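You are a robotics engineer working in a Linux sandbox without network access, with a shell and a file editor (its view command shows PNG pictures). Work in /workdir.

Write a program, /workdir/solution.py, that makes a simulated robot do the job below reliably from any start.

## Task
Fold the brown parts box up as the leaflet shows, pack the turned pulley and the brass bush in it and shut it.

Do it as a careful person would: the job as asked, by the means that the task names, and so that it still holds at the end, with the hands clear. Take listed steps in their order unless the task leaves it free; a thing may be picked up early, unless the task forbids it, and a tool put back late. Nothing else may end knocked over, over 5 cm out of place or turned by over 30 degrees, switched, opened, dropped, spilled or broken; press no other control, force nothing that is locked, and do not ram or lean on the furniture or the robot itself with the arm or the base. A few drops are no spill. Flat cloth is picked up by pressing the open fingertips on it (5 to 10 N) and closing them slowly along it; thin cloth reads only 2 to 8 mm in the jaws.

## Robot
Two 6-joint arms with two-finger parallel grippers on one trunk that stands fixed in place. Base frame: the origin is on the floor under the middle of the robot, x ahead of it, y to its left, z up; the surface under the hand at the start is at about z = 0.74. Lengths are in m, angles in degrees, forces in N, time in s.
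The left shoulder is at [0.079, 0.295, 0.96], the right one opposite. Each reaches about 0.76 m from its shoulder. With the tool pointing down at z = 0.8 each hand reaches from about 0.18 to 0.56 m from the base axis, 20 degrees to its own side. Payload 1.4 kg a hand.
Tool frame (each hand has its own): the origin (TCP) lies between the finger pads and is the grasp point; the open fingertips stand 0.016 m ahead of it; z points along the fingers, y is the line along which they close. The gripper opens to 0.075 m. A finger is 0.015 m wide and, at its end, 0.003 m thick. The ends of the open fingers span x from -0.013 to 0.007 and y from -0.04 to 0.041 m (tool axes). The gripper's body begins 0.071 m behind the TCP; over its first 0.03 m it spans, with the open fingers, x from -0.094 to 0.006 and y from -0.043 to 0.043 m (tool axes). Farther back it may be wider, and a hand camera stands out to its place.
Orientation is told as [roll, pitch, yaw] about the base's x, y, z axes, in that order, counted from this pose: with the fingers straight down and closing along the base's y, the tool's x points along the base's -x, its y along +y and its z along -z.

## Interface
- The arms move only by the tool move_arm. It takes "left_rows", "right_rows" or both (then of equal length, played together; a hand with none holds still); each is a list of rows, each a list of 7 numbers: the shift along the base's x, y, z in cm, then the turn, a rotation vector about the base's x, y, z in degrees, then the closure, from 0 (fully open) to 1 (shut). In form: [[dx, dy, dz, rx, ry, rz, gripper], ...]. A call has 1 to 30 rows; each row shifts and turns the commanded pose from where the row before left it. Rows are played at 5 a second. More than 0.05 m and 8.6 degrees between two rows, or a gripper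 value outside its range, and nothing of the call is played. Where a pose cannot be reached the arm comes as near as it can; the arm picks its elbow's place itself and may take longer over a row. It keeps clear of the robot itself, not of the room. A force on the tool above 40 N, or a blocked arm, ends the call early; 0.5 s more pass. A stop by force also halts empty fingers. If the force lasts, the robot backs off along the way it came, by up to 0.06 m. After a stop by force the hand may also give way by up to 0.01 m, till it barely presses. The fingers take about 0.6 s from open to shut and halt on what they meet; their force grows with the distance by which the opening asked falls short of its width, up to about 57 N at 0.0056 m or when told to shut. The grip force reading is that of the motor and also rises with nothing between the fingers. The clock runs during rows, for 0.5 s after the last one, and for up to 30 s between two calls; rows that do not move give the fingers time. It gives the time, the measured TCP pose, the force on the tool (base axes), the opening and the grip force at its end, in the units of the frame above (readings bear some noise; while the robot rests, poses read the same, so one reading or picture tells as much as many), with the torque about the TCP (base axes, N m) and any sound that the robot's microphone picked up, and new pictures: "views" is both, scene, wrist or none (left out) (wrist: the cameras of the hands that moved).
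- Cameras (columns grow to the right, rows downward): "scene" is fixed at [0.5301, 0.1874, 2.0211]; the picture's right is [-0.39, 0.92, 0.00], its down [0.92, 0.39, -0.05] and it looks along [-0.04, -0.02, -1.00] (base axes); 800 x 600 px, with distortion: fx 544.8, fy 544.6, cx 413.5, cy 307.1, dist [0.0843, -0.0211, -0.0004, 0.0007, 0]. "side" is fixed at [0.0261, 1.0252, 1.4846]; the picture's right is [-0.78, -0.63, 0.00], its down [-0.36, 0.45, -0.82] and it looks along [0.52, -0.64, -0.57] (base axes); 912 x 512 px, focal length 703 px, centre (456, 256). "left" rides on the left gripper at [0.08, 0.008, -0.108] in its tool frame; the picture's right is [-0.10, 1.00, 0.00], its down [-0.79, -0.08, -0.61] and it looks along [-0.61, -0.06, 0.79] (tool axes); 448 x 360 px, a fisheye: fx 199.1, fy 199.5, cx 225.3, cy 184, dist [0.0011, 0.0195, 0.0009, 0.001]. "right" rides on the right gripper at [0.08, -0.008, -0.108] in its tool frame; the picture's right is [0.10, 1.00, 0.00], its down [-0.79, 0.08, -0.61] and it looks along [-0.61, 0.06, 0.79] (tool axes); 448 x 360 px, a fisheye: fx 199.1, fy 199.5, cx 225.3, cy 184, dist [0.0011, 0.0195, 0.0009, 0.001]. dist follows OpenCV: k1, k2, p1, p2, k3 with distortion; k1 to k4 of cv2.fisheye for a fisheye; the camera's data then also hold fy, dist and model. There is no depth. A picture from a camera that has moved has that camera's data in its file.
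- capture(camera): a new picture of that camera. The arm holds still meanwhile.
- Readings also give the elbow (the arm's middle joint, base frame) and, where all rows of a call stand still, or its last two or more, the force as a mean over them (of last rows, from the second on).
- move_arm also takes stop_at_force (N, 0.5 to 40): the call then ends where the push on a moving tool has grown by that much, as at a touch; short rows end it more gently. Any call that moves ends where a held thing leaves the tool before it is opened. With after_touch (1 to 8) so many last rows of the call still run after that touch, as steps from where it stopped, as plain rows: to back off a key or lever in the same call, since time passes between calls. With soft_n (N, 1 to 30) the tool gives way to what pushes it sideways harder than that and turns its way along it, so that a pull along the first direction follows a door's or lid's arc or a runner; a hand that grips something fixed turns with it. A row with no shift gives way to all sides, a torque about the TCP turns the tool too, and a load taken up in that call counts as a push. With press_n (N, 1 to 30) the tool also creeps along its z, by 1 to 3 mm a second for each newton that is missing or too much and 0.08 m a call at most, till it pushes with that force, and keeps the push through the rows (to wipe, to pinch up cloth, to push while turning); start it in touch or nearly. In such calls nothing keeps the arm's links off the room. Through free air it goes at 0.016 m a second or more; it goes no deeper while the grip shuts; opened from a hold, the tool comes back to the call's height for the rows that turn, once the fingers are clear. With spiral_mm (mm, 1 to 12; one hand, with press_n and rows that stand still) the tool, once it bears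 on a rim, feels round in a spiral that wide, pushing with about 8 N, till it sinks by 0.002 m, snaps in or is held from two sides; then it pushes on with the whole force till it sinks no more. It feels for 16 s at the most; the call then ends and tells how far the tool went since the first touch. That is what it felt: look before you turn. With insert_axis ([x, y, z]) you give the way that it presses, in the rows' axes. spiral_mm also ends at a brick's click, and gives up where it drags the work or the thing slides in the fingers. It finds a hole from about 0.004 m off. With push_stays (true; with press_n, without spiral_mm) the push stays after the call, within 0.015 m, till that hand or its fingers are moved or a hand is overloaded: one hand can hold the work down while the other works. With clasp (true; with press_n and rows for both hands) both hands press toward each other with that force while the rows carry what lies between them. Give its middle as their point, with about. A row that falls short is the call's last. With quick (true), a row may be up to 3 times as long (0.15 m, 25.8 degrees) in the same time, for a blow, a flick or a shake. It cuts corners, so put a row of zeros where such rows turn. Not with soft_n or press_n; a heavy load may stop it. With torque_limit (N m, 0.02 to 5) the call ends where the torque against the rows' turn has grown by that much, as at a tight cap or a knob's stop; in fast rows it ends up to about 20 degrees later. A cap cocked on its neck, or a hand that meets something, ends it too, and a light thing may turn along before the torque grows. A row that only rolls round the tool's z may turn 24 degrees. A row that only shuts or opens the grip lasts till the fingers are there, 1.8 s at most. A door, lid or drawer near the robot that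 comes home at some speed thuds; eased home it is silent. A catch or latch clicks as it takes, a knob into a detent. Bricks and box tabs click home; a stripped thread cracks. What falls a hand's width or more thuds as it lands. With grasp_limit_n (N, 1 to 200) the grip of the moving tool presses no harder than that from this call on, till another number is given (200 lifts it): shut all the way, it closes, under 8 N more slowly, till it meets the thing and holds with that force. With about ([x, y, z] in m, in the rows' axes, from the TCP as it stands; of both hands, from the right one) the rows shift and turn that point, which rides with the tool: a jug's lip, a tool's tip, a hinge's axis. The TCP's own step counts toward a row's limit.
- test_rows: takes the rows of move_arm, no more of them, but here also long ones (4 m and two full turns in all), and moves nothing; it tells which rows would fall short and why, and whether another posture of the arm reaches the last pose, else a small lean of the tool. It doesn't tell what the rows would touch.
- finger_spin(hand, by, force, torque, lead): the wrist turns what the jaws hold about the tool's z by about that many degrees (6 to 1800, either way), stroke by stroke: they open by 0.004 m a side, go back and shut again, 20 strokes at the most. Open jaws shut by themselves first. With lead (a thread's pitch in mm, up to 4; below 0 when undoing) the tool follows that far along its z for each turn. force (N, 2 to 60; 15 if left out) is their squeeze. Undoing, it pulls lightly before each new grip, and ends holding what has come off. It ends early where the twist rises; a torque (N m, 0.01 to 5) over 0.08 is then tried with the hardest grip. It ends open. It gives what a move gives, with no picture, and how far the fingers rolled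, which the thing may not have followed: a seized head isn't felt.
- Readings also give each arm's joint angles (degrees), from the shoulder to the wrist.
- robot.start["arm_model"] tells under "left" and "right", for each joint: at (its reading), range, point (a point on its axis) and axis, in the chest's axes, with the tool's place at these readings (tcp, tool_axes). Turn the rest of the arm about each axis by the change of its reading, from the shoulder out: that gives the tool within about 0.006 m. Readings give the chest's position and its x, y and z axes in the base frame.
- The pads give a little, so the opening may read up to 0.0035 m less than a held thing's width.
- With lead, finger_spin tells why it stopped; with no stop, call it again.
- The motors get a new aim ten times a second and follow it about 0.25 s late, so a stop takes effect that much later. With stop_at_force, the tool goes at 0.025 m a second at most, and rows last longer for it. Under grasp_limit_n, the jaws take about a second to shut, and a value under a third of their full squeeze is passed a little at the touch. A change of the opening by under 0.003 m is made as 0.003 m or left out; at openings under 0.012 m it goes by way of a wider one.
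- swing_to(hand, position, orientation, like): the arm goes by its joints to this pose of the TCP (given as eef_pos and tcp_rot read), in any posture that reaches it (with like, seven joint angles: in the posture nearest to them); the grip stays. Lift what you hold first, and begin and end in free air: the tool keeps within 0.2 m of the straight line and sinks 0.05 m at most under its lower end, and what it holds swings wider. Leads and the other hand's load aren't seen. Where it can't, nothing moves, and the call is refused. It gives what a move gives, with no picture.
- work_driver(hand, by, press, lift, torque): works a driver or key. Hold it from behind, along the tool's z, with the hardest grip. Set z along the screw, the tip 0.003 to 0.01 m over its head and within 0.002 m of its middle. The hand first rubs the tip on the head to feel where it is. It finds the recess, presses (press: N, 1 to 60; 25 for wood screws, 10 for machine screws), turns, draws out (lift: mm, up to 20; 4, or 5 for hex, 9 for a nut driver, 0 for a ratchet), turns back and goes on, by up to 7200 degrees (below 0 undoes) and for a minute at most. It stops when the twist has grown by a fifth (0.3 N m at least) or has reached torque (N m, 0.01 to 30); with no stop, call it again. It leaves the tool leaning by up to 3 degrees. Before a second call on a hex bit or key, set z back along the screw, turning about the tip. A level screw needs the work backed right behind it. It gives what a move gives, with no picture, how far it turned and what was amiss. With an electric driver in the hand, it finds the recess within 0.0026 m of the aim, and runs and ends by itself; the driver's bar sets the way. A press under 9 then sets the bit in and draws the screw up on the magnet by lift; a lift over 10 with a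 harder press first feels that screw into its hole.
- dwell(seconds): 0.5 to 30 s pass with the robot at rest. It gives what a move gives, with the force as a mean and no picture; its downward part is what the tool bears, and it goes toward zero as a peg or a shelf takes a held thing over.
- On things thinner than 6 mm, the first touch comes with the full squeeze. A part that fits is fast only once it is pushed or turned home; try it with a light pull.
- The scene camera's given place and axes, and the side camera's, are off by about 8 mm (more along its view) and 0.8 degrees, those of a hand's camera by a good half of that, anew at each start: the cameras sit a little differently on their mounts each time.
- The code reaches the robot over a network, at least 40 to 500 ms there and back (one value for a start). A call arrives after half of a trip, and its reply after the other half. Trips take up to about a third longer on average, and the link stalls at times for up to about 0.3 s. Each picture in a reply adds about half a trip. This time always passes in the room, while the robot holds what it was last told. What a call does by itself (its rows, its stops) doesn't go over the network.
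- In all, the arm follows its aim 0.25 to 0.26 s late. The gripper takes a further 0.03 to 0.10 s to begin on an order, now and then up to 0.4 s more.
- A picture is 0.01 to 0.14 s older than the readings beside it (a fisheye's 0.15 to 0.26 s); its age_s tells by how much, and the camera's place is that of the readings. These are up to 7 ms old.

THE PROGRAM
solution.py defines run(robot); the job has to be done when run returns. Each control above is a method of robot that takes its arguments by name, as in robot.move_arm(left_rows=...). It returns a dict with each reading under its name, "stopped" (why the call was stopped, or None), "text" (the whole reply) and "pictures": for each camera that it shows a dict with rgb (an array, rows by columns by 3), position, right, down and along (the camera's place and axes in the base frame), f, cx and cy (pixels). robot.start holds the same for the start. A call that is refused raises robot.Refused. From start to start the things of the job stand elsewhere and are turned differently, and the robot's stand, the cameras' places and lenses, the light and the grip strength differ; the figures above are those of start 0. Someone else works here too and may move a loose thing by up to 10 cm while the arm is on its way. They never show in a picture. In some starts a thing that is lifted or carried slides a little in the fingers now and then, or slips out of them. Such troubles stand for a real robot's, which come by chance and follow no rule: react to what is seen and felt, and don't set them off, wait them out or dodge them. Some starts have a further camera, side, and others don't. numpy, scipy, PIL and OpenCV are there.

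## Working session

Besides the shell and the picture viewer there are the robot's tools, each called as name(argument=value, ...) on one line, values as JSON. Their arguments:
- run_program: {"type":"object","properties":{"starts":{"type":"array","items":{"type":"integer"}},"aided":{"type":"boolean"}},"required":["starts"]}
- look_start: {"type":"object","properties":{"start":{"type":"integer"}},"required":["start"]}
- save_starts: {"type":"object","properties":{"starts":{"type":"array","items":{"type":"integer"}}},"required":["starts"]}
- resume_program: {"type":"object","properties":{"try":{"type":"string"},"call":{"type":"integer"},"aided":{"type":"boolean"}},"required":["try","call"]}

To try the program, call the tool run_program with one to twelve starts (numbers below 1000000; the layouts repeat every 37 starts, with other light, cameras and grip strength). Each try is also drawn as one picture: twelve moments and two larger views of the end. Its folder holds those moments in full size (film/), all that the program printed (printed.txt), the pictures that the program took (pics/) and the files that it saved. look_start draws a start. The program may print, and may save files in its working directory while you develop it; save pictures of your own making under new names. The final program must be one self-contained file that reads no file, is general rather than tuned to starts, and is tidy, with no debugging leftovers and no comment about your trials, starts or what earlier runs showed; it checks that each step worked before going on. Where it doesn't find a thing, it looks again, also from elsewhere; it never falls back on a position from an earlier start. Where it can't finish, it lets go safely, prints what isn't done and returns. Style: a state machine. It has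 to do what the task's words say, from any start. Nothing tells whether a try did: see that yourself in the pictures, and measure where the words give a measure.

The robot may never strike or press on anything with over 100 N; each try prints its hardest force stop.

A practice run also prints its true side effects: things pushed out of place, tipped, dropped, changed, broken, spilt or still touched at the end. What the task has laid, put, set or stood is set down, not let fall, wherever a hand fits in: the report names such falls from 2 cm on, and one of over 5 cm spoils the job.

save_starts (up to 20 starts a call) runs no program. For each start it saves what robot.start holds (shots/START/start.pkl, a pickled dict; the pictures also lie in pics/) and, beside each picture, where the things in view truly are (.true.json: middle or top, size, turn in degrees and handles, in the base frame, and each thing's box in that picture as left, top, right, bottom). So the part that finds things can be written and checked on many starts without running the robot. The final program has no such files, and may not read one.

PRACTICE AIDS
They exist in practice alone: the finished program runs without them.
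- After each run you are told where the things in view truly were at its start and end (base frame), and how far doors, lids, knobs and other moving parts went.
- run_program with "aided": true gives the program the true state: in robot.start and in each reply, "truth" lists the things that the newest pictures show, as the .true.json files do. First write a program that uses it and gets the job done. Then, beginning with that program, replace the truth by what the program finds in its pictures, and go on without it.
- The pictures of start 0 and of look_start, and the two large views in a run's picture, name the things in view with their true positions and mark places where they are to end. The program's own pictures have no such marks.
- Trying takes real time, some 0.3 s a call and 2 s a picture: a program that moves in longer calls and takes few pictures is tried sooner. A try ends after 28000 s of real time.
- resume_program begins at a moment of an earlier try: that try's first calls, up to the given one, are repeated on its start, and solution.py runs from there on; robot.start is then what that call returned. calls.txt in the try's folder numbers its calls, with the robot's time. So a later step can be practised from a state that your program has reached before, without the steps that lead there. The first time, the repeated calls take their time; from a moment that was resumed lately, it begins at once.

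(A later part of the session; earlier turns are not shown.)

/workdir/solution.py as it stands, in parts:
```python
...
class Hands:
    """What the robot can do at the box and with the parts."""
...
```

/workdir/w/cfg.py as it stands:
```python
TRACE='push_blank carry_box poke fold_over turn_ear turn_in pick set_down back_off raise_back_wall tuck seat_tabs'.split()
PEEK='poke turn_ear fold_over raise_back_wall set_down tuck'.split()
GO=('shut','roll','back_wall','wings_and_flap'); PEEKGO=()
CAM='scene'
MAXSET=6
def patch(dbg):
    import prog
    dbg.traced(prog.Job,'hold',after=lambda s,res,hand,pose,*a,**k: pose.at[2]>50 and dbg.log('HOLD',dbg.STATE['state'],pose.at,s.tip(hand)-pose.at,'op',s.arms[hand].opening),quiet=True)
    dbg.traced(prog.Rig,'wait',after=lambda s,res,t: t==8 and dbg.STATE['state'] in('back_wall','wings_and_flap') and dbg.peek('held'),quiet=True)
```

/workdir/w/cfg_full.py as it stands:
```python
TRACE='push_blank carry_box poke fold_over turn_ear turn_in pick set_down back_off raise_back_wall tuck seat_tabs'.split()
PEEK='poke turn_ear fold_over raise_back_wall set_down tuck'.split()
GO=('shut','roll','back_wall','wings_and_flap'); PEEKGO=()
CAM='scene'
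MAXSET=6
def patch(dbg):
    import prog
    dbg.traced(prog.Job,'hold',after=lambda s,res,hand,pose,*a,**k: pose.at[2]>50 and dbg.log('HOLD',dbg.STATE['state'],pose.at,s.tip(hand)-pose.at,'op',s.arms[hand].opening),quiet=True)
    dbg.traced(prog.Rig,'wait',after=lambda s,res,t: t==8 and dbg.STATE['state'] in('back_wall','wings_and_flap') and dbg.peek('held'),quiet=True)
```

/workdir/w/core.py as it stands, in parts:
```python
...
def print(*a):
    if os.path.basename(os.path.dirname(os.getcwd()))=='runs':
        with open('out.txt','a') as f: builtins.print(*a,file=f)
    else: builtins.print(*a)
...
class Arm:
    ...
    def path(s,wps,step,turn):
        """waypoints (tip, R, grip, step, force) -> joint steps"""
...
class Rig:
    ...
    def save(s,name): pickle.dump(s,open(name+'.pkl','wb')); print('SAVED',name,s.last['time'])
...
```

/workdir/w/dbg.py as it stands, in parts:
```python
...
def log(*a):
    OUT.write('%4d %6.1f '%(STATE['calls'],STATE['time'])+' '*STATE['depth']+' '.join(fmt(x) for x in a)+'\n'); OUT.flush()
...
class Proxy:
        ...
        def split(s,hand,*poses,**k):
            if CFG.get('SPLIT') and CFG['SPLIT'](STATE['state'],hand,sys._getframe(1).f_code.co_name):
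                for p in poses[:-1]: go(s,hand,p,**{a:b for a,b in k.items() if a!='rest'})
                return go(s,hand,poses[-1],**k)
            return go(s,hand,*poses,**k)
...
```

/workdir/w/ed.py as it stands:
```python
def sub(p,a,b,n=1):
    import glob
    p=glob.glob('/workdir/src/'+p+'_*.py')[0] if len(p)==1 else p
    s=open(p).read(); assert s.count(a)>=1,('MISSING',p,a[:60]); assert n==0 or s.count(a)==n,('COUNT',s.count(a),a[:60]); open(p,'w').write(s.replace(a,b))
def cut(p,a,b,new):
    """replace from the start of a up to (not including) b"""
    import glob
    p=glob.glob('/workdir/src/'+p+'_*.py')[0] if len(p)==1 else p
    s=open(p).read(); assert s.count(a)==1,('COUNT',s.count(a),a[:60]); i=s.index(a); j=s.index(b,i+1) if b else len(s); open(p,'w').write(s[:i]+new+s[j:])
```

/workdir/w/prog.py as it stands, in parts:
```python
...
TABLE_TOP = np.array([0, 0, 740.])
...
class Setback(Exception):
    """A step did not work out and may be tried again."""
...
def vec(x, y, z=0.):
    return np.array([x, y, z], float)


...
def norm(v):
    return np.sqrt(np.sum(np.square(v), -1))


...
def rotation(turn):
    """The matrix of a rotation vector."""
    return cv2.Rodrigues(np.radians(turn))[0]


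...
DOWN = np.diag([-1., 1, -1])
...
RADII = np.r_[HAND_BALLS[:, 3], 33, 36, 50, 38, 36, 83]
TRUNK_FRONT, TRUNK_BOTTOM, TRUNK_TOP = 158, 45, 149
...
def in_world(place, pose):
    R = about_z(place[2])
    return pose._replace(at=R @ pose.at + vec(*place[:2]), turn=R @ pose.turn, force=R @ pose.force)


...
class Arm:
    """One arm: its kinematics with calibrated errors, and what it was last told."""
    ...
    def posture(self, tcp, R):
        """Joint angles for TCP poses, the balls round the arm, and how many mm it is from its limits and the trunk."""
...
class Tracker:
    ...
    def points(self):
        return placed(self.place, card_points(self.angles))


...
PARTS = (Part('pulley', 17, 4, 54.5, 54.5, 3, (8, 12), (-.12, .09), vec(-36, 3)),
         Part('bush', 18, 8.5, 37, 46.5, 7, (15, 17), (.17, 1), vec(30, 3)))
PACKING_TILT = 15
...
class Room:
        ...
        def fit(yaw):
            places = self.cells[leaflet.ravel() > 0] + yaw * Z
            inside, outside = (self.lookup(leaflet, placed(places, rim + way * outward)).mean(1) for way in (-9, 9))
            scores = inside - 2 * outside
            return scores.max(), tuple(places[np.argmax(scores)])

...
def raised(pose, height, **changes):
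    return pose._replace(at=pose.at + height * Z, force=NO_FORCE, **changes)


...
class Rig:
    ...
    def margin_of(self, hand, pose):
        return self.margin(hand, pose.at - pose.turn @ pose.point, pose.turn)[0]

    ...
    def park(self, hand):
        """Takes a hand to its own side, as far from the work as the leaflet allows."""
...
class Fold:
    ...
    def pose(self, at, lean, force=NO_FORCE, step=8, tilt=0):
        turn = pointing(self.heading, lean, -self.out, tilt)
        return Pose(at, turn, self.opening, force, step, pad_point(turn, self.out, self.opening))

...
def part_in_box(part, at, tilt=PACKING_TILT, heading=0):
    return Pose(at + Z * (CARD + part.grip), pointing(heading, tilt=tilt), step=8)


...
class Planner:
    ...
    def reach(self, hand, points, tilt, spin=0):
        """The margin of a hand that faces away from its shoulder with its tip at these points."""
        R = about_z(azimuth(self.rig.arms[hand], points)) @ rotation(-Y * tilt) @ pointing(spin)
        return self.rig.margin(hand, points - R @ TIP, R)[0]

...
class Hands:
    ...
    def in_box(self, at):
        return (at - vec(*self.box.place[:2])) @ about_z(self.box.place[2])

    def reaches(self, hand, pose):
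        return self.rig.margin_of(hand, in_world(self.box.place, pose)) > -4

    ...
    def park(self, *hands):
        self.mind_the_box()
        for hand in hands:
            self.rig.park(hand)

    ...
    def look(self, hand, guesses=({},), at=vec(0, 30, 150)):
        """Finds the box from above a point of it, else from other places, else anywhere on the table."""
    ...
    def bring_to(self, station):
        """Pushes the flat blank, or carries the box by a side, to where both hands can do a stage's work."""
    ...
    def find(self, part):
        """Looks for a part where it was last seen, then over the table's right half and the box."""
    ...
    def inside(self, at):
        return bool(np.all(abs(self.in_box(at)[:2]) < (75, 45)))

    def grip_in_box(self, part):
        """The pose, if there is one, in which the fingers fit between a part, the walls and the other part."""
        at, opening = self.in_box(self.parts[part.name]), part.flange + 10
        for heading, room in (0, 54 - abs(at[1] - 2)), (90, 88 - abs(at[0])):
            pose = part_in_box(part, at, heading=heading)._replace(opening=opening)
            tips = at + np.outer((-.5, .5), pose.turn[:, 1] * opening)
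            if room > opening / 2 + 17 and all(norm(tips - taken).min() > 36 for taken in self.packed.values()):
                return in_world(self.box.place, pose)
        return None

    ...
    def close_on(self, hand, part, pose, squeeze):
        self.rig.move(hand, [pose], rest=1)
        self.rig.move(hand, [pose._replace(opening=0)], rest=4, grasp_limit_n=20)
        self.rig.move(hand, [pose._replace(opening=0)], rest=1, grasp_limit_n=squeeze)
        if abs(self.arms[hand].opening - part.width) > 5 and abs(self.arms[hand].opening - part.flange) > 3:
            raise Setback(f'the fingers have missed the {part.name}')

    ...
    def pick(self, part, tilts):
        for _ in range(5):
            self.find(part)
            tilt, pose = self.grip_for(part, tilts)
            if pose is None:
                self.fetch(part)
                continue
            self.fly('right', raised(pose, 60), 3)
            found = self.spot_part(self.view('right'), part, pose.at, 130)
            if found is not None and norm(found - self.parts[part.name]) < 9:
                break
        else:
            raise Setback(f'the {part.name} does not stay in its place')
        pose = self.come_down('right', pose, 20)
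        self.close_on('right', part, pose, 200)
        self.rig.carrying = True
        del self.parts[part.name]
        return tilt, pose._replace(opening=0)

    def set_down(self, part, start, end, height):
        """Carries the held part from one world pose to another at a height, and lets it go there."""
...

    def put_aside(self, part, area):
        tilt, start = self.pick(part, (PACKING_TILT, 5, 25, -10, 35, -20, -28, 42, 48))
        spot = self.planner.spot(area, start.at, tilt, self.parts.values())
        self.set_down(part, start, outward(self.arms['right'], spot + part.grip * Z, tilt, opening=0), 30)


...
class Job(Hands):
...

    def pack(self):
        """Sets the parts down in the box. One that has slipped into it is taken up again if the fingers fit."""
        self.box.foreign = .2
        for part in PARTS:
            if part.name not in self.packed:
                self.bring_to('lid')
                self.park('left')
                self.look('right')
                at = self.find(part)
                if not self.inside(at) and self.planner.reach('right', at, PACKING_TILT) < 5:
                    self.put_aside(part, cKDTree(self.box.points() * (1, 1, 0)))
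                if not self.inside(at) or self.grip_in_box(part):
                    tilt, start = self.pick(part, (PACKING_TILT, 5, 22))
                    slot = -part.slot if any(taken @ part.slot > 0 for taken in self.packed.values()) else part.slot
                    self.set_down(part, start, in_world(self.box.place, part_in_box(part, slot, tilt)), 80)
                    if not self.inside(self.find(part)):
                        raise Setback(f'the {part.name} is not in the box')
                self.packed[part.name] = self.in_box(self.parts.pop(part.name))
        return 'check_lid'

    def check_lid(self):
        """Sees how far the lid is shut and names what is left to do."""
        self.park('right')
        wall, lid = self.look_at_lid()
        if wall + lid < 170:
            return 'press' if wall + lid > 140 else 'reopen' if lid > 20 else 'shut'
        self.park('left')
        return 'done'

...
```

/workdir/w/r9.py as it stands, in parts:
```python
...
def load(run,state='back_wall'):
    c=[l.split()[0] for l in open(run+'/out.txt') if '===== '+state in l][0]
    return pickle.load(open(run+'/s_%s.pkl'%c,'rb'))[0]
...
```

View /tmp/v.png

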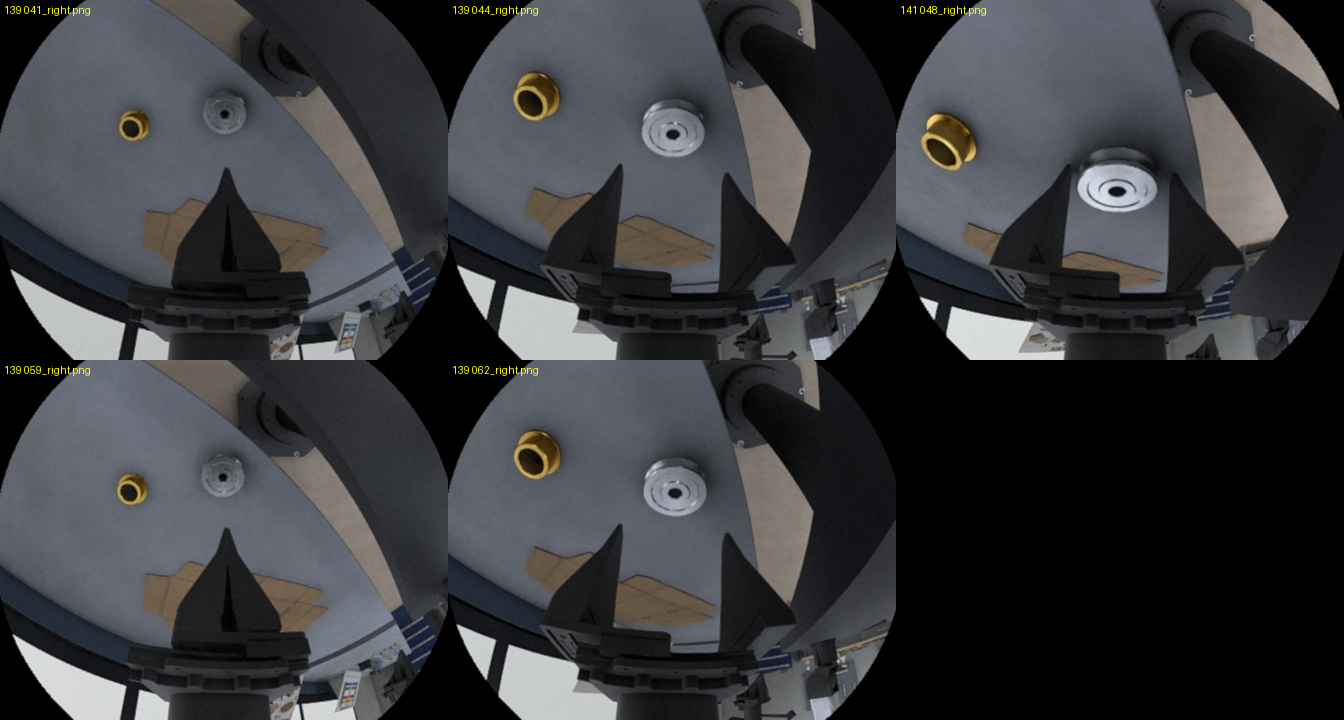

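```bash
cd /workdir && cat > w/t20.py <<'E'
import sys,pickle; sys.path.insert(0,'/workdir/w')
from prog import *
start=pickle.load(open('/workdir/shots/29/start.pkl','rb'))
a=Arm('right',start)
for place in vec(320,-92,9),vec(315,-85,10),vec(335,-85,10),vec(355,-65,0),vec(382,-99,18),vec(335,-65,0):
    print(place)
    for part in PARTS:
        row=[]
        for tilt in (22,15,10,5,0,-5):
            p=in_world(place,part_in_box(part,part.slot,tilt))
            row.append([round(float(a.posture(q.at-q.turn@q.point,q.turn)[2])) for q in (p,raised(p,15),raised(p,80))])
        print('  ',part.name,row)
# the commanded pose that fell short
a.errors=0*a.errors
R=rotation(Z*10.3)@rotation(Y*-9.6)@rotation(X*-2.9)@DOWN
for z in (27.1,24,21,18):
    t=vec(278.2,-105.1,z); j,b,m=a.posture(t,R)
    ahead, beyond = b[..., 0] - TRUNK_FRONT, np.maximum(b[..., 2] - TRUNK_TOP, TRUNK_BOTTOM - b[..., 2])
    trunk = np.hypot(np.maximum(ahead, 0), np.maximum(beyond, 0)) + np.minimum(np.maximum(ahead, beyond), 0)-RADII-6
    print(z,np.round(m,1),trunk.argmin(),np.rint(b[trunk.argmin()]),np.rint(np.sort(trunk)[:3]))
print(TABLE_TOP)
E
python3 w/t20.py; grep -n -B1 -A3 "WING\b\|wing" src/a_base.py | head -40
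```

```text
[320. -92.   9.]
   pulley [[-26, -26, 13], [-15, -15, 29], [-5, -5, 40], [5, 5, 52], [16, 17, 65], [28, 31, 77]]
   bush [[39, 39, 47], [50, 50, 66], [60, 60, 80], [70, 70, 94], [81, 82, 95], [93, 95, 75]]
[315. -85.  10.]
   pulley [[-31, -31, 13], [-19, -19, 29], [-10, -10, 40], [0, 0, 51], [12, 12, 63], [23, 26, 75]]
   bush [[34, 34, 43], [46, 46, 62], [55, 55, 76], [65, 65, 90], [77, 77, 94], [88, 90, 75]]
[335. -85.  10.]
   pulley [[-11, -11, 13], [1, 1, 31], [10, 10, 45], [20, 20, 58], [32, 32, 72], [43, 45, 85]]
   bush [[54, 54, 61], [66, 66, 78], [75, 75, 92], [85, 85, 106], [97, 97, 88], [98, 96, 67]]
[355. -65.   0.]
   pulley [[7, 7, 19], [19, 19, 40], [28, 28, 54], [39, 39, 68], [50, 50, 83], [62, 64, 87]]
   bush [[73, 73, 78], [85, 85, 95], [94, 94, 109], [105, 105, 96], [96, 94, 78], [77, 76, 57]]
[382. -99.  18.]
   pulley [[42, 42, 47], [53, 53, 65], [62, 62, 79], [72, 72, 93], [83, 83, 102], [94, 95, 82]]
   bush [[104, 104, 108], [116, 116, 124], [125, 124, 108], [104, 102, 87], [83, 81, 67], [62, 60, 45]]
[335. -65.   0.]
   pulley [[-13, -13, 13], [-1, -1, 31], [8, 8, 44], [19, 19, 57], [30, 31, 71], [42, 44, 84]]
   bush [[53, 53, 59], [65, 65, 78], [74, 74, 91], [85, 85, 104], [96, 97, 85], [94, 92, 67]]
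27.1 -6.3 10 [ 165. -120.  127.] [-6. 54. 87.]
24 -6.3 10 [ 165. -120.  124.] [-6. 54. 87.]
21 -6.3 10 [ 165. -120.  121.] [-6. 54. 87.]
18 -6.3 10 [ 165. -120.  118.] [-6. 54. 87.]
[  0.   0. 740.]
142-    side = np.array([(91.5, -58.3), (149.7, -58.3), (149.7, 58.3), (91.5, 58.3)])
143:    wing = np.array([(87, 125.2), (97.4, 128.1), (108.8, 135.7), (121, 151.3), (131.1, 169.4), (136.8, 183.5),
144-                     (136.8, 207), (87, 226.2)])
145-    for name, sx in zip(HANDS, (-1, 1)):
146-        panels[name + ' side'] = 'bottom', (91.5 * sx, 0), (sx, 0), side * (sx, 1)
147:        panels[name + ' wing'] = 'lid', (87 * sx, 191), (sx, 0), wing * (sx, 1)
148-        for end, sy in ('front', -1), ('back', 1):
149-            panels[f'{name} {end} ear'] = name + ' side', (121 * sx, 58.3 * sy), (0, sy), ear * (sx, sy)
150-    return {name: Panel(parent, vec(*hinge, CARD / 2), vec(*out), np.array(outline, float))
```

```bash
cd /workdir && for s in 3996 4025; do echo $s; awk '$1>=400 && $1<=540{printf "%s:%s ", $1,substr($4,1,2)}' runs/139_start$s/calls.txt | sed 's/[0-9]*:mo //g'; echo; ls runs/139_start$s/pics | grep png | awk -F_ '$1>=440 && $1<=605' | tr '\n' ' '; echo; done; grep -n -A42 "^class Turn" src/f_poses.py; grep -n -A4 "^LOOKOUTS" src/*.py
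```

```text
3996
405:ca 408:ca 412:ca 416:dw 423:ca 426:sw 427:sw 432:ca 435:ca 438:ca 441:ca 445:ca 449:dw 456:ca 459:ca 466:ca 469:ca 472:ca 476:ca 477:dw 478:ca 482:dw 489:ca 492:ca 495:ca 498:ca 500:ca 513:ca 516:ca 519:ca 522:ca 524:ca 534:sw 535:sw 540:ca 
444_left.png 448_right.png 456_right.png 459_right.png 463_left.png 475_right.png 484_right.png 487_right.png 490_right.png 493_right.png 497_left.png 509_right.png 512_left.png 519_left.png 522_left.png 526_right.png 530_left.png 532_left.png 543_left.png 546_right.png 549_right.png 553_right.png 555_right.png 568_right.png 571_right.png 574_right.png 577_right.png 579_right.png 596_right.png 599_right.png 602_right.png 604_right.png 
4025
408:dw 416:ca 420:ca 427:ca 430:ca 434:ca 439:dw 446:ca 449:ca 456:ca 459:ca 463:ca 467:dw 474:ca 477:sw 478:sw 483:ca 490:ca 493:ca 496:ca 499:ca 502:ca 506:ca 510:dw 517:ca 520:ca 527:ca 530:ca 533:ca 537:ca 
445_right.png 448_right.png 466_left.png 471_right.png 478_right.png 481_right.png 485_left.png 498_left.png 501_right.png 508_right.png 511_right.png 515_left.png 527_right.png 536_right.png 544_right.png 547_right.png 550_right.png 553_right.png 556_right.png 560_left.png 572_right.png 575_right.png 582_right.png 585_left.png 588_right.png 592_left.png 604_left.png 
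49:class Turn:
50-    """Poses of a pinch that turns a wing or the flap of the raised lid. The hand slants so that its body clears the
51-    flap, and on the way it takes the back wall from where it rests to an angle that suits the wrist."""
52-
53-    def __init__(self, name, point, slant, flip, start, end, last_wall):
54-        self.name, self.point, self.along, self.flip = name, point, about_z(slant) @ -Y, flip
55-        self.start, self.end, self.rest, self.last_wall = start, end, springs_back_to(end), last_wall
56-        self.enough = self.rest - 18
57-
58-    def grip(self, wall, angle, opening=0, out=0):
59-        angles = {'back wall': np.interp(angle, [self.rest, self.end], [wall, self.last_wall]), self.name: angle}
60-        return pinch(self.name, (self.point - out * self.along)[:2], self.along, angles, self.flip, opening, 12)
61-
62-    def key_poses(self):
63-        return [self.grip(WALL_AT_REST, angle, out=out) for angle, out in (
64-            (self.start, 45), (self.start, 0), (self.rest, 0), (self.end, 0), (self.rest, 45))]
65-
66-
67-# The wrist's range is too short for the left wing, which takes two pinches.
68-TURNS = (Turn('right wing', vec(119, 194), -12, -1, 0, 162, 62),
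69-         Turn('left wing', vec(-119, 194), 26, -1, 0, 98, 38),
70-         Turn('left wing', vec(-119, 194), 12, 1, 50, 162, 62),
71-         Turn('flap', vec(0, 263), 14, -1, 0, 103, 25))
72-LOOKOUTS = {'right wing': ('left', vec(85, 110, 200)), 'left wing': ('right', vec(50, 30, 200)),
73-            'flap': ('left', vec(0, 60, 200))}
74-
75-
76-def lid_push(back_wall, lid, force=0., gap=0, lower=0, edge=232.5):
77-    """Shut fingers behind the lid, near its far edge or lower down."""
78-    angles, turn = {'back wall': back_wall, 'lid': lid}, pointing(0, 38 + .15 * lid, -Y)
79-    _, along, across = panel_frame('lid', angles)[0].T
80-    inward = -turn[:, 2] if back_wall + lid < 52 else along
81-    at = folded('lid', vec(0, edge), angles) - (21 + .15 * lid + lower) * inward - (2 + gap) * across
82-    drag = along * np.interp(back_wall, [30, 70], [2, 0]) * (force > 0)
83-    return Pose(np.maximum(at, (-np.inf, -np.inf, 13)), turn, 0, across * force - drag, 14)
84-
85-
86-def flat_lid_push(back_wall, force=0., gap=0):
87-    """Shut fingers behind the flap of the lid that is not creased yet, on the side away from the leaflet."""
88-    return shifted(lid_push(back_wall, 0, force, gap, edge=282.5), -30, 0, 0)
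89-
90-
91-class Fold:
src/f_poses.py:72:LOOKOUTS = {'right wing': ('left', vec(85, 110, 200)), 'left wing': ('right', vec(50, 30, 200)),
src/f_poses.py-73-            'flap': ('left', vec(0, 60, 200))}
src/f_poses.py-74-
src/f_poses.py-75-
src/f_poses.py-76-def lid_push(back_wall, lid, force=0., gap=0, lower=0, edge=232.5):
```

```bash
cd /workdir && python3 - <<'E'
from PIL import Image, ImageDraw
import glob,os
fs=['runs/139_start3996/pics/%s.png'%n for n in('459_right','463_left','475_right','484_right','487_right','490_right','497_left','509_right')]+['runs/139_start4025/pics/%s.png'%n for n in('498_left','501_right','511_right','515_left','527_right','536_right','560_left','572_right')]
W,H=448,360
im=Image.new('RGB',(W*4,H*4))
for k,f in enumerate(fs):
    a=Image.open(f).convert('RGB'); ImageDraw.Draw(a).text((4,4),f.split('/')[1][-4:]+' '+os.path.basename(f),fill='yellow'); im.paste(a,(k%4*W,k//4*H))
im.save('/tmp/v.png')
E
```

```text
(no output)
```

View /tmp/v.png

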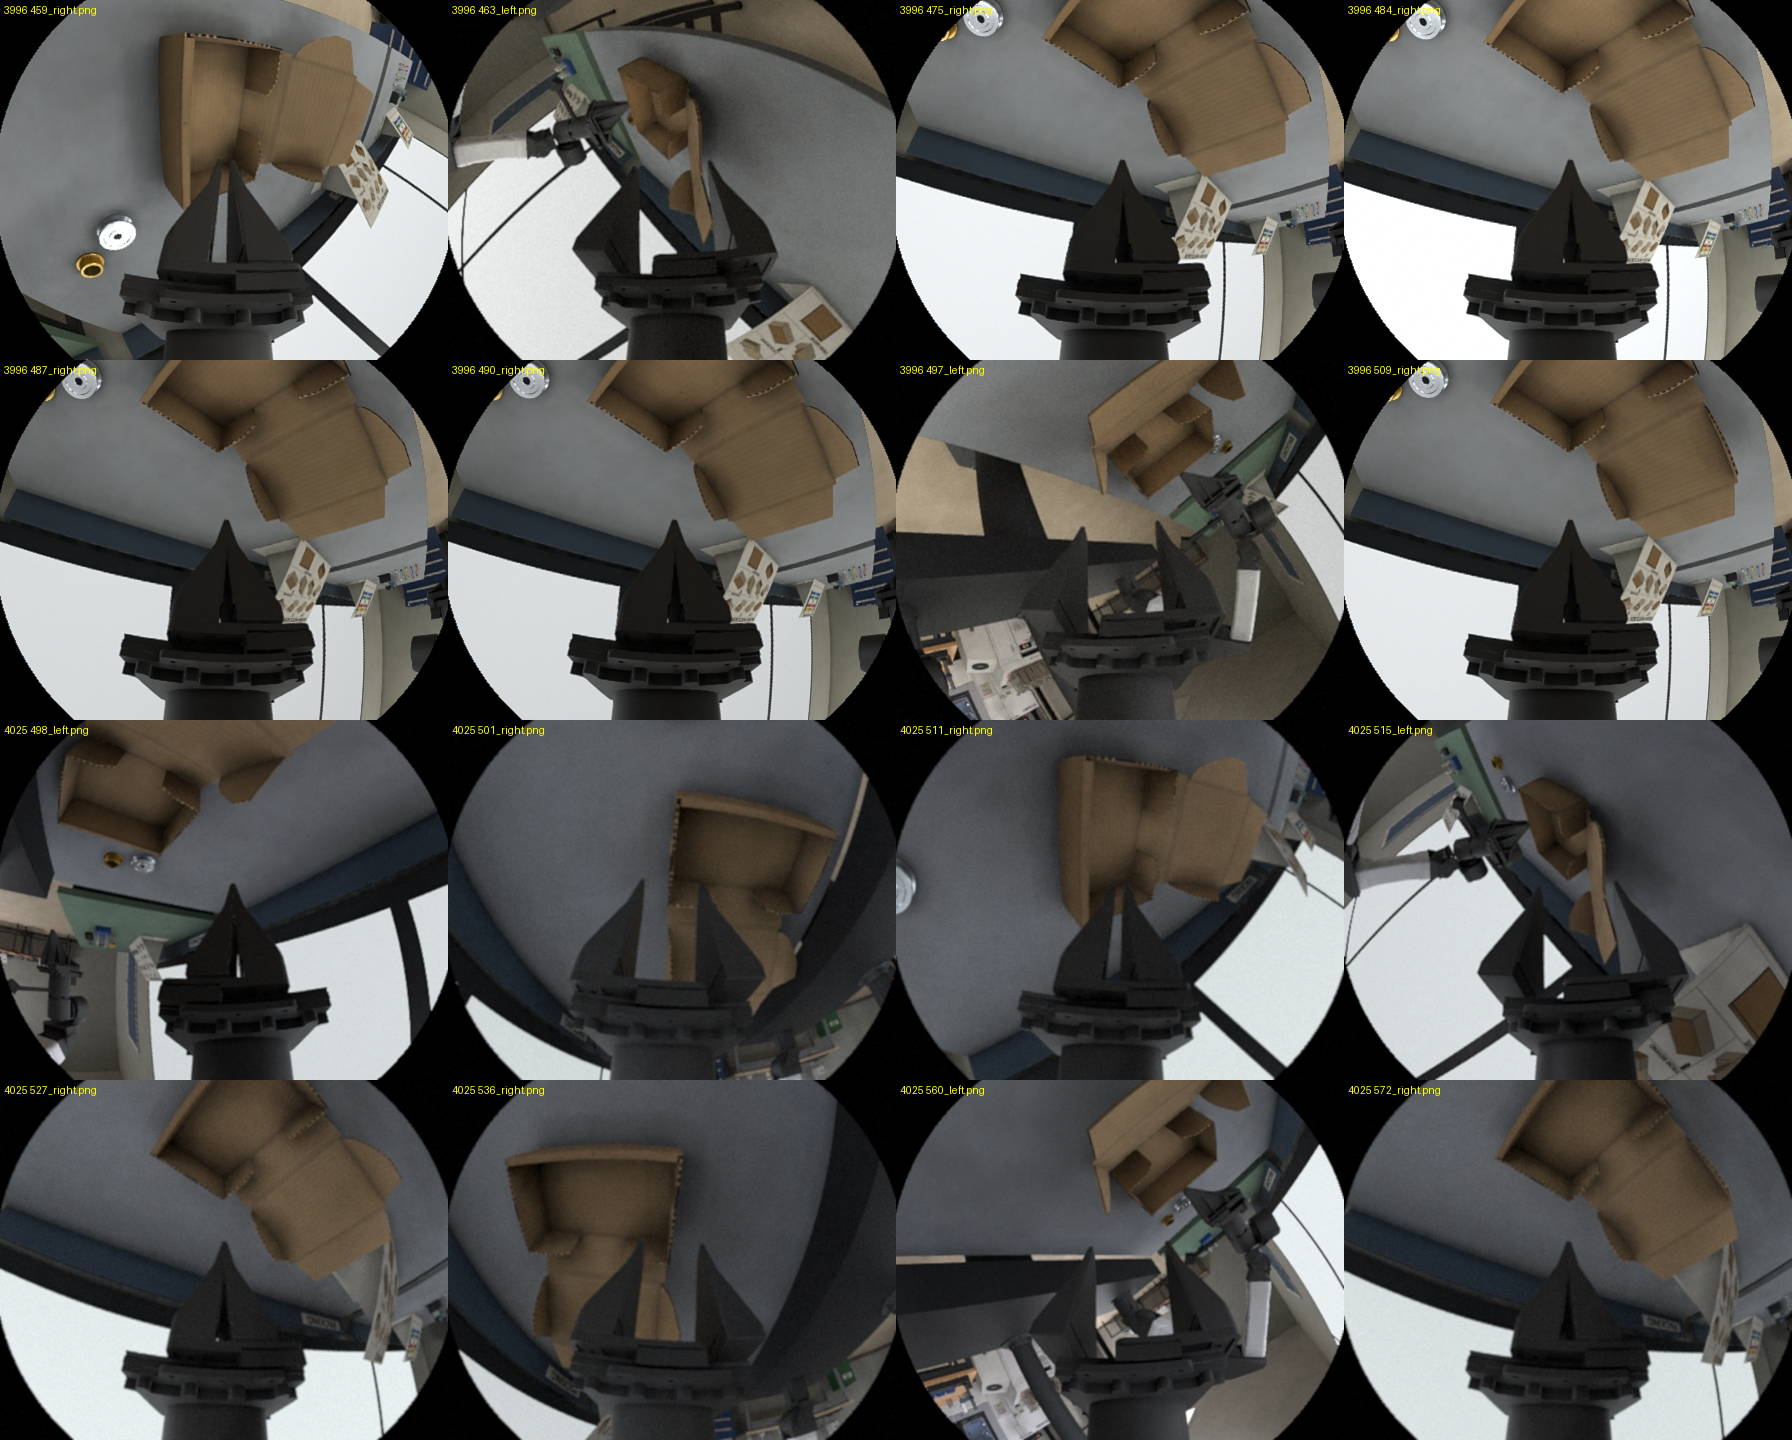

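```bash
cd /workdir && python3 - <<'E'
import sys; sys.path.insert(0,'w')
from ed import *
cut('j','    def pack(self):','    def check_lid(self):','''    def pack(self):
        """Sets the parts down in the box. One that has slipped into it is taken up again if the fingers fit."""
        self.box.foreign = .2
        for part in PARTS:
            if part.name not in self.packed:
                self.bring_to('lid')
                self.park('left')
                self.look('right')
                at = self.find(part)
                if not self.inside(at) and self.planner.reach('right', at, PACKING_TILT) < 5:
                    self.put_aside(part, cKDTree(self.box.points() * (1, 1, 0)))
                if not self.inside(at) or (self.tries['pack'] < self.TRIES - 1 and self.grip_in_box(part)):
                    self.put_in(part)
                self.packed[part.name] = self.in_box(self.parts.pop(part.name))
        return 'check_lid'

''')
sub('h','''    def put_aside(self, part, area):''','''    def put_in(self, part):
        """Sets a part down in the free half of the box, with a tilt of the hand that leaves the arm room there."""
        slot = -part.slot if any(taken @ part.slot > 0 for taken in self.packed.values()) else part.slot
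        ends = {tilt: in_world(self.box.place, part_in_box(part, slot, tilt)) for tilt in (PACKING_TILT, 5, 22)}
        tilt, start = self.pick(part, sorted(ends, key=lambda tilt: -min(self.rig.margin_of('right', ends[tilt]), 0)))
        self.set_down(part, start, ends[tilt], 80)
        if not self.inside(self.find(part)):
            raise Setback(f'the {part.name} is not in the box')

    def put_aside(self, part, area):''')
sub('h','''            if room > opening / 2 + 17 and all(norm(tips - taken).min() > 36 for taken in self.packed.values()):
                return in_world(self.box.place, pose)''','''            free = room > opening / 2 + 17 and all(norm(tips - taken).min() > 36 for taken in self.packed.values())
            if free and self.reaches('right', pose):
                return in_world(self.box.place, pose)''')
sub('h',"""        self.close_on('right', part, pose, 200)""","""        self.close_on('right', part, pose._replace(step=5), 200)""")
E
cat src/[a-y]_*.py > w/prog.py; diff w/prog.py w/solution_139.py; awk 'length>120' w/prog.py; time python3 w/dry2.py 29 0 5 2>&1 | tail -12
```

```text
1739,1740c1739
<             free = room > opening / 2 + 17 and all(norm(tips - taken).min() > 36 for taken in self.packed.values())
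<             if free and self.reaches('right', pose):
---
>             if room > opening / 2 + 17 and all(norm(tips - taken).min() > 36 for taken in self.packed.values()):
1815c1814
<         self.close_on('right', part, pose._replace(step=5), 200)
---
>         self.close_on('right', part, pose, 200)
1835,1843d1833
<     def put_in(self, part):
<         """Sets a part down in the free half of the box, with a tilt of the hand that leaves the arm room there."""
<         slot = -part.slot if any(taken @ part.slot > 0 for taken in self.packed.values()) else part.slot
<         ends = {tilt: in_world(self.box.place, part_in_box(part, slot, tilt)) for tilt in (PACKING_TILT, 5, 22)}
<         tilt, start = self.pick(part, sorted(ends, key=lambda tilt: -min(self.rig.margin_of('right', ends[tilt]), 0)))
<         self.set_down(part, start, ends[tilt], 80)
<         if not self.inside(self.find(part)):
<             raise Setback(f'the {part.name} is not in the box')
< 
2212,2213c2202,2207
<                 if not self.inside(at) or (self.tries['pack'] < self.TRIES - 1 and self.grip_in_box(part)):
<                     self.put_in(part)
---
>                 if not self.inside(at) or self.grip_in_box(part):
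>                     tilt, start = self.pick(part, (PACKING_TILT, 5, 22))
>                     slot = -part.slot if any(taken @ part.slot > 0 for taken in self.packed.values()) else part.slot
>                     self.set_down(part, start, in_world(self.box.place, part_in_box(part, slot, tilt)), 80)
>                     if not self.inside(self.find(part)):
>                         raise Setback(f'the {part.name} is not in the box')
29 LEAFLET 38 [385. -20. -90.] carries 1
29 [ 380.  -40. -109.] 3 1 t389  ears the left hand finds no free way @1889 ears:1989 turn_ear:1680 hold:1549 approach:1541 fly:1485 fly:969
5 LOW r body turn_ear:1694 ears:1989 -4; r body turn_ear:1697 ears:1989 -4;
real	0m55.055s
user	0m51.804s
sys	0m3.370s
```

```bash
cd /workdir && sed -n 1,140p w/dbg.py; for d in runs/138_start3988 runs/138_start3959; do grep "=====" $d/out.txt | cut -c1-100; done; ls runs | grep ^138 | tr '\n' ' '
```

```text
"""dev harness: logs, truth comparison, checkpoints"""
import sys,os,pickle,time,shutil,json,traceback,functools
import numpy as np, cv2
import prog
from prog import *
CFG={}
exec(open('/workdir/w/cfg.py').read(),CFG)
OUT=None; STATE=dict(calls=0,time=0.,truth={},depth=0,job=None,nview=0)
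SHORT={'left side':'ls','right side':'rs','left front ear':'lfe','right front ear':'rfe','left back ear':'lbe','right back ear':'rbe','front wall':'fw','wall top':'wt','inner wall':'iw','back wall':'bw','lid':'l','flap':'fl','left wing':'lw','right wing':'rw'}
TRUE={'flap':'lid flap','left wing':'left lid wing','right wing':'right lid wing'}
def log(*a):
    OUT.write('%4d %6.1f '%(STATE['calls'],STATE['time'])+' '*STATE['depth']+' '.join(fmt(x) for x in a)+'\n'); OUT.flush()
def fmt(x):
    if isinstance(x,np.ndarray): return '['+' '.join('%.1f'%v for v in x.ravel()[:9])+']'
    if isinstance(x,(float,np.floating)): return '%.1f'%x
    if isinstance(x,(Fold,Turn)): return x.name
    if isinstance(x,Part): return x.name
    if isinstance(x,Pose): return fmt(x.at)
    if isinstance(x,dict): return ' '.join('%s%.0f'%(SHORT.get(k,k),v) for k,v in x.items() if abs(v)>1.5)
    if isinstance(x,list) and len(x)>3: return '[..%d]'%len(x)
    if isinstance(x,(tuple,list)): return '('+','.join(fmt(v) for v in x)+')'
    return str(x)
def true_place(T):
    b=T.get('brown parts box')
    if not b: return None
    c=np.array(b['centre'][:2]); y=np.radians(b['yaw'])
    P=[T['brown parts box '+n]['centre'][:2] for n in ('lid','inner wall','back wall','wall top','front wall','lid flap') if 'brown parts box '+n in T]+[c]
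    P=np.array(P); yaw=b['yaw']
    if len(P)>2:
        u,s,v=np.linalg.svd(P-P.mean(0)); Y_=v[0]
        if Y_@np.array([-np.sin(y),np.cos(y)])<0: Y_=-Y_
        y2=np.degrees(np.arctan2(-Y_[0],Y_[1]))
        if abs(wrap(y2-yaw))<.7: yaw=y2
    return np.r_[c*1e3,yaw]
def true_angles(T):
    return {n:T['brown parts box '+TRUE.get(n,n)]['now'] for n in SHORT if 'brown parts box '+TRUE.get(n,n) in T}
def true_parts(T):
    return {k:np.array(T[n]['centre'])*1e3-TABLE_TOP for k,n in (('pulley','turned pulley'),('bush','brass bush')) if n in T}
class Proxy:
    def __init__(s,r): s.r=r; s.start=r.start; s.Refused=r.Refused; s.aided='truth' in r.start
    def __getattr__(s,name):
        def call(**k):
            STATE['calls']+=1
            try: rep=getattr(s.r,name)(**k)
            except s.r.Refused as e:
                log('REFUSED',name,e); raise
            STATE['time']=rep.get('time',STATE['time']); STATE['reply']=rep
            if name=='capture' and 'truth' in rep: STATE['truth']={t['name']:t for t in rep['truth']}
            if rep.get('stopped'): log('STOPPED',rep['stopped'])
            for line in rep['text'].splitlines():
                if line.startswith('heard') or 'out of reach' in line: log('TEXT',line[:200])
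            return rep
        return call
def peek(label='',cam='scene'):
    job=STATE['job']; r=job.rig.robot
    if not r.aided and cam=='scene' : return
    if cam=='side' and CFG.get('NOSIDE'): cam='scene'
    r.capture(camera=cam); T=STATE['truth']
    if T:
        now=dict(true_angles(T)); old=STATE.setdefault('shown',{}); new={k:v for k,v in now.items() if abs(v-old.get(k,0))>=1}; old.update(new)
        tp=true_place(T); tilt=T.get('brown parts box',{}).get('tilt'); moved=tp is not None and distance(tp,STATE.get('shownplace',tp+9))>1.4
        if moved: STATE['shownplace']=tp
        log('TRUE',label,tp if moved else '','tilt%d'%tilt if tilt else '',' '.join('%s%.0f'%(SHORT[k],v) for k,v in new.items()),*[k[0]+fmt(v) for k,v in true_parts(T).items() if STATE['state'] in('pack','clear')])
def traced(cls,name,after=None,quiet=False):
    f=getattr(cls,name)
    @functools.wraps(f)
    def g(self,*a,**k):
        if not quiet: log(name,*a)
        STATE['depth']+=1
        try:
            res=f(self,*a,**k)
            if after: after(self,res,*a,**k)
            return res
        finally: STATE['depth']-=1
    setattr(cls,name,g)
def save_view(view,**extra):
    STATE['nview']+=1
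    lens={k:v for k,v in view.lens.items() if k!='rgb'}
    pickle.dump(dict(lens=lens,png=cv2.imencode('.png',view.lens['rgb'][...,::-1])[1],arm=view.arm,table=[t.astype(np.int16) for t in view.table],truth=getattr(view,'truth',None),**extra),open('v%03d.pkl'%STATE['nview'],'wb'))
    return 'v%d'%STATE['nview']
def checkpoint():
    s,state=STATE['job'],STATE['state']
    robot,s.rig.robot=s.rig.robot,None; views,s.views=s.views,(s.views if state in('survey','calibrate','clear') else [])
    pickle.dump((s,state,STATE['calls']),open('s_%d.pkl'%(STATE['calls']),'wb')); s.rig.robot,s.views=robot,views
def install():
    vi=View.__init__
    def view_init(s,*a,**k): vi(s,*a,**k); s.truth=STATE['truth']; s.table=a[2:]
    View.__init__=view_init
    fe=prog.fit_edges
    def fit(*a,**k): STATE['fit']=fe(*a,**k); return STATE['fit']
    prog.fit_edges=fit
    lo=Tracker.locate
    def locate(s,view,guesses=({},),calibrate=False):
        before=s.place; n=save_view(view,place=s.place,angles=dict(s.angles),guesses=guesses,calibrate=calibrate,spread=s.spread.copy(),kind='box'); t=time.process_time(); les=sum(s.lessons.values())
        ok=lo(s,view,guesses,calibrate); f=STATE['fit']; T=view.truth; tp=true_place(T) if T else None
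        d=lambda a,b: vec(*(a-b)[:2],wrap(a[2]-b[2]))
        log('locate',n,view.arm.hand[0],'OK' if ok else 'FAIL','L'*(sum(s.lessons.values())-les),'m%d c%.2f s%.2f'%(f.matched,f.conflict,f.spill),s.place,'mv',d(s.place,before),*(('err',d(s.place,tp)) if tp is not None else ()),
            *(('|',{k:s.angles.get(k,0) for k in guesses[0]}) if guesses[0] else ()),*(('| T',{k:true_angles(T).get(k,999) for k in guesses[0]}) if T and guesses[0] else ()))
        if STATE['state'] not in('survey','calibrate','clear'): checkpoint()
        return ok
    Tracker.locate=locate
    sp=Hands.spot_part
    fp=prog.find_part
    def find_part_(*a,**k): STATE['part']=fp(*a,**k); return STATE['part']
    prog.find_part=find_part_
    def spot_part(s,view,part,*a,**k):
        at=sp(s,view,part,*a,**k); n=save_view(view,kind='part',part=part.name,args=a); tp=true_parts(view.truth or {}).get(part.name); best,cl=STATE['part'][:2]
        log('spot',n,part,'OK' if at is not None else 'none','%.2f'%cl,best[:2],*(('err',(best-tp)[:2]) if tp is not None else ()))
        return at
    Hands.spot_part=spot_part
    for name in CFG.get('TRACE',()):
        if hasattr(Job,name): traced(Job,name,after=(lambda s,res,*a,n=name,**k: peek(n)) if name in CFG.get('PEEK',()) else None)
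    if CFG.get('GO'):
        def after(s,res,hand,*poses,**k):
            if STATE.get('state') in CFG['GO']:
                p=poses[-1]; r=STATE['reply']
                log('go',hand[0],p.at,'miss',s.tip(hand,p.point)-p.at,*(('rot',turn_of(about_z(-s.box.place[2])@s.arms[hand].measured().turn@p.turn.T)) if CFG.get('ROT') else ()),'op',s.arms[hand].opening,'/%.0f'%r[hand+'_finger_force'],'F',np.array(r[hand+'_contact_force'])@about_z(s.box.place[2]))
                if STATE.get('state') in CFG.get('PEEKGO',()): peek(cam=CFG.get('CAM','scene'))
        traced(Job,'go',after=after,quiet=True)
        go=Job.go
        def split(s,hand,*poses,**k):
            if CFG.get('SPLIT') and CFG['SPLIT'](STATE['state'],hand,sys._getframe(1).f_code.co_name):
                for p in poses[:-1]: go(s,hand,p,**{a:b for a,b in k.items() if a!='rest'})
                return go(s,hand,poses[-1],**k)
            return go(s,hand,*poses,**k)
        Job.go=split
    en=Job.enter
    def enter(s,state):
        STATE['state']=state; STATE['depth']=0
        checkpoint(); robot=s.rig.robot
        log('=====',state)
        if state==CFG.get('STOP'): peek('stop'); return 'done'
        try: return en(s,state)
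        except (Setback,robot.Refused) as e:
            tb=traceback.extract_tb(e.__traceback__)
            log('SETBACK',e,'@',' '.join('%s:%d'%(f.name,f.lineno) for f in tb if f.filename.endswith('prog.py'))); peek('setback',CFG.get('CAM','scene'))
            STATE.setdefault('setbacks',Counter())[state]+=1
            if sum(STATE['setbacks'].values())>CFG.get('MAXSET',99): return 'done'
            raise
    Job.enter=enter
   0    0.0 ===== survey
  11   14.1 ===== calibrate
  29   66.7 ===== clear
  61  123.9 ===== place
  97  206.1 ===== sides
 148  335.4 ===== ears
 279  651.5 ===== front_wall
 316  752.0 ===== roll
 366  831.3 ===== back_wall
 393  877.0 ===== back_wall
 416  939.1 ===== wings_and_flap
 536 1218.2 ===== pack
 601 1321.1 ===== check_lid
 604 1328.3 ===== shut
 636 1400.8 ===== check_lid
   0    0.0 ===== survey
  11   15.6 ===== calibrate
  29   68.9 ===== clear
  61  129.6 ===== place
 106  225.1 ===== sides
 162  355.5 ===== ears
 282  647.2 ===== front_wall
 319  746.6 ===== roll
 365  824.7 ===== back_wall
 386  878.9 ===== wings_and_flap
 495 1148.4 ===== pack
 549 1233.7 ===== check_lid
 552 1240.6 ===== shut
 584 1313.7 ===== check_lid
138_start3959 138_start3961 138_start3964 138_start3965 138_start3970 138_start3973 138_start3974 138_start3982 138_start3988 138_start3991 138_start3992 138_start3993 
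```

```bash
cd /workdir && sed -n 140,200p w/dbg.py; cat w/cfg_full.py > w/cfg.py; cat >> w/cfg.py <<'E'
RESUME='/workdir/runs/138_start3959/s_495.pkl'; STATE='pack'
_patch=patch
def patch(dbg):
    _patch(dbg)
    import prog
    pick=prog.Hands.pick
    prog.Hands.pick=lambda s,part,tilts: (dbg.log('TILTS',tilts),pick(s,part,(5,15,22)))[1]
E
./build; cat solution.py
```

```text
    Job.enter=enter
    if 'patch' in CFG: CFG['patch'](sys.modules[__name__])
def run(robot):
    global OUT
    OUT=open('out.txt','w'); shutil.copy('/workdir/w/prog.py','prog_used.txt'); install(); t0=time.time()
    robot=Proxy(robot); STATE['truth']={t['name']:t for t in robot.start.get('truth',[])}; STATE['time']=robot.start.get('time',0)
    if CFG.get('RESUME'):
        job,state,STATE['calls']=pickle.load(open(CFG['RESUME'],'rb')); job.rig.robot=robot; state=CFG.get('STATE') or state
        if 'left_tcp_rot' in robot.start:
            for arm in job.arms.values(): arm.read(robot.start)
        job.__dict__.setdefault('tries',Counter()); job.box.angles={**dict.fromkeys(NAMES,0),**job.box.angles}; job.__dict__.setdefault('near_misses',Counter()); job.__dict__.setdefault('station',None); job.__dict__.setdefault('futile',[]); [a.__dict__.setdefault('table_colours',[]) for a in job.arms.values()]; job.box.__dict__.setdefault('foreign',.08)
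        if job.planner: job.planner=Planner(job.rig,job.room)
    else: job,state=Job(robot),'survey'
    STATE['job']=job; STATE['state']=state
    try:
        if 'script' in CFG: CFG['script'](job,sys.modules[__name__])
        else: job.run(state)
    except Exception: log('CRASH',traceback.format_exc()); print(traceback.format_exc()[-400:])
    log('END setbacks',str(dict(STATE.get('setbacks',{}))),'real %.0f s cpu %.0f s'%(time.time()-t0,time.process_time()))
@functools.lru_cache(None)
def old_whites_(D,hand):
    import glob; out=[]
    for p in sorted(glob.glob(D+'/v*.pkl'))[:14]:
        d=pickle.load(open(p,'rb'))
        if d['arm'].hand==hand: d['arm'].table_colours=out; View(dict(d['lens'],rgb=cv2.imdecode(d['png'],1)[...,::-1]),d['arm'],*d.get('table',()))
    return out
def old_whites(D,hand): return list(old_whites_(D,hand))
def load_view(path):
    d=pickle.load(open(path,'rb'))
    if not hasattr(d['arm'],'table_colours'): d['arm'].table_colours=old_whites(os.path.dirname(path),d['arm'].hand)
    d['view']=View(dict(d['lens'],rgb=cv2.imdecode(d['png'],1)[...,::-1]),d['arm'],*d.get('table',())); return d
import sys
sys.path.insert(0, '/workdir/w')
def run(robot):
    import dbg
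    dbg.run(robot)
```

resume_program(try="138_start3959", call=495, aided=true)

```text
start 3959: the program ran to its end; ended at 1331 s after 91 calls; force stops 0; side effects: none; picture: runs/142_start3959/film.png
truly, at the start (base frame, m): brown parts box middle [0.43, 0.181, 0.741], turned -91.0 degrees; turned pulley middle [0.38, -0.016, 0.748], turned 135.0 degrees; brown parts box inside top [0.432, 0.181, 0.743], turned -91.0 degrees; brass bush middle [0.573, -0.073, 0.749], turned -153.0 degrees; brown parts box wall top middle [0.307, 0.182, 0.741], turned to -0.0 degrees (shut 90.0, open 0.0); brown parts box front wall middle [0.339, 0.182, 0.741], turned to -0.0 degrees (shut 90.0, open 0.0); brown parts box inner wall middle [0.275, 0.183, 0.741], turned to -0.0 degrees (shut 90.0, open 0.0); brown parts box left front ear middle [0.344, 0.302, 0.741], turned to -0.0 degrees (shut 90.0, open 0.0); brown parts box left side middle [0.432, 0.301, 0.741], turned to -0.0 degrees (shut 90.0, open 0.0); brown parts box right front ear middle [0.341, 0.061, 0.741], turned to -0.0 degrees (shut 90.0, open 0.0); brown parts box right side middle [0.429, 0.06, 0.741], turned to -0.0 degrees (shut 90.0, open 0.0); brown parts box left back ear middle [0.519, 0.3, 0.741], turned to 0.0 degrees (shut 90.0, open 0.0); brown parts box back wall middle [0.521, 0.18, 0.741], turned to -0.0 degrees (shut 90.0, open 0.0); brown parts box right back ear middle [0.516, 0.059, 0.741], turned to 0.0 degrees (shut 90.0, open 0.0); brown parts box lid middle [0.607, 0.178, 0.741], turned to -0.0 degrees (shut 90.0, open 0.0); brown parts box left lid wing middle [0.611, 0.286, 0.741], turned to 0.0 degrees (shut 90.0, open 0.0)
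truly, at the end (base frame, m): brown parts box middle [0.352, -0.06, 0.741], turned 0.0 degrees; turned pulley middle [0.313, -0.062, 0.751], turned 70.0 degrees; brass bush middle [0.377, -0.065, 0.752], turned -176.0 degrees; brown parts box left front ear middle [0.29, -0.118, 0.771], turned to 89.6 degrees (shut 90.0, open 0.0); brown parts box wall top middle [0.353, -0.118, 0.8], turned to 81.6 degrees (shut 90.0, open 0.0); brown parts box front wall middle [0.353, -0.122, 0.771], turned to 89.6 degrees (shut 90.0, open 0.0); brown parts box inner wall middle [0.353, -0.114, 0.772], turned to 97.6 degrees (shut 90.0, open 0.0); brown parts box lid flap middle [0.353, -0.11, 0.776], turned to 88.0 degrees (shut 90.0, open 0.0); brown parts box left side middle [0.261, -0.06, 0.771], turned to 89.5 degrees (shut 90.0, open 0.0); brown parts box left lid wing middle [0.266, -0.056, 0.779], turned to 91.2 degrees (shut 90.0, open 0.0); brown parts box right front ear middle [0.415, -0.118, 0.771], turned to 89.6 degrees (shut 90.0, open 0.0); brown parts box left back ear middle [0.29, -0.002, 0.771], turned to 89.5 degrees (shut 90.0, open 0.0); brown parts box back wall middle [0.352, 0.003, 0.771], turned to 87.8 degrees (shut 90.0, open 0.0); brown parts box lid middle [0.352, -0.053, 0.8], turned to 91.7 degrees (shut 90.0, open 0.0); brown parts box right back ear middle [0.414, -0.001, 0.77], turned to 89.5 degrees (shut 90.0, open 0.0); brown parts box right lid wing middle [0.439, -0.055, 0.779], turned to 91.1 degrees (shut 90.0, open 0.0)
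truly, parts that move: brown parts box wall top turns from 90 (shut) to 0 (open) degrees: -0 at the start, -0 to 97.4 on the way, 81.6 at the end; brown parts box front wall turns from 90 (shut) to 0 (open) degrees: -0 at the start, -0.1 to 90.4 on the way, 89.6 at the end; brown parts box inner wall turns from 90 (shut) to 0 (open) degrees: -0 at the start, -0 to 105.4 on the way, 97.6 at the end; brown parts box left front ear turns from 90 (shut) to 0 (open) degrees: -0 at the start, -29.6 to 139.5 on the way, 89.6 at the end; brown parts box left side turns from 90 (shut) to 0 (open) degrees: -0 at the start, -0 to 147.4 on the way, 89.5 at the end; brown parts box right front ear turns from 90 (shut) to 0 (open) degrees: -0 at the start, -36.6 to 139.3 on the way, 89.6 at the end; brown parts box right side turns from 90 (shut) to 0 (open) degrees: -0 at the start, -0 to 149.1 on the way, 90 at the end; brown parts box left back ear turns from 90 (shut) to 0 (open) degrees: 0 at the start, -29.6 to 148.1 on the way, 89.5 at the end
The box is folded, packed and shut.
```

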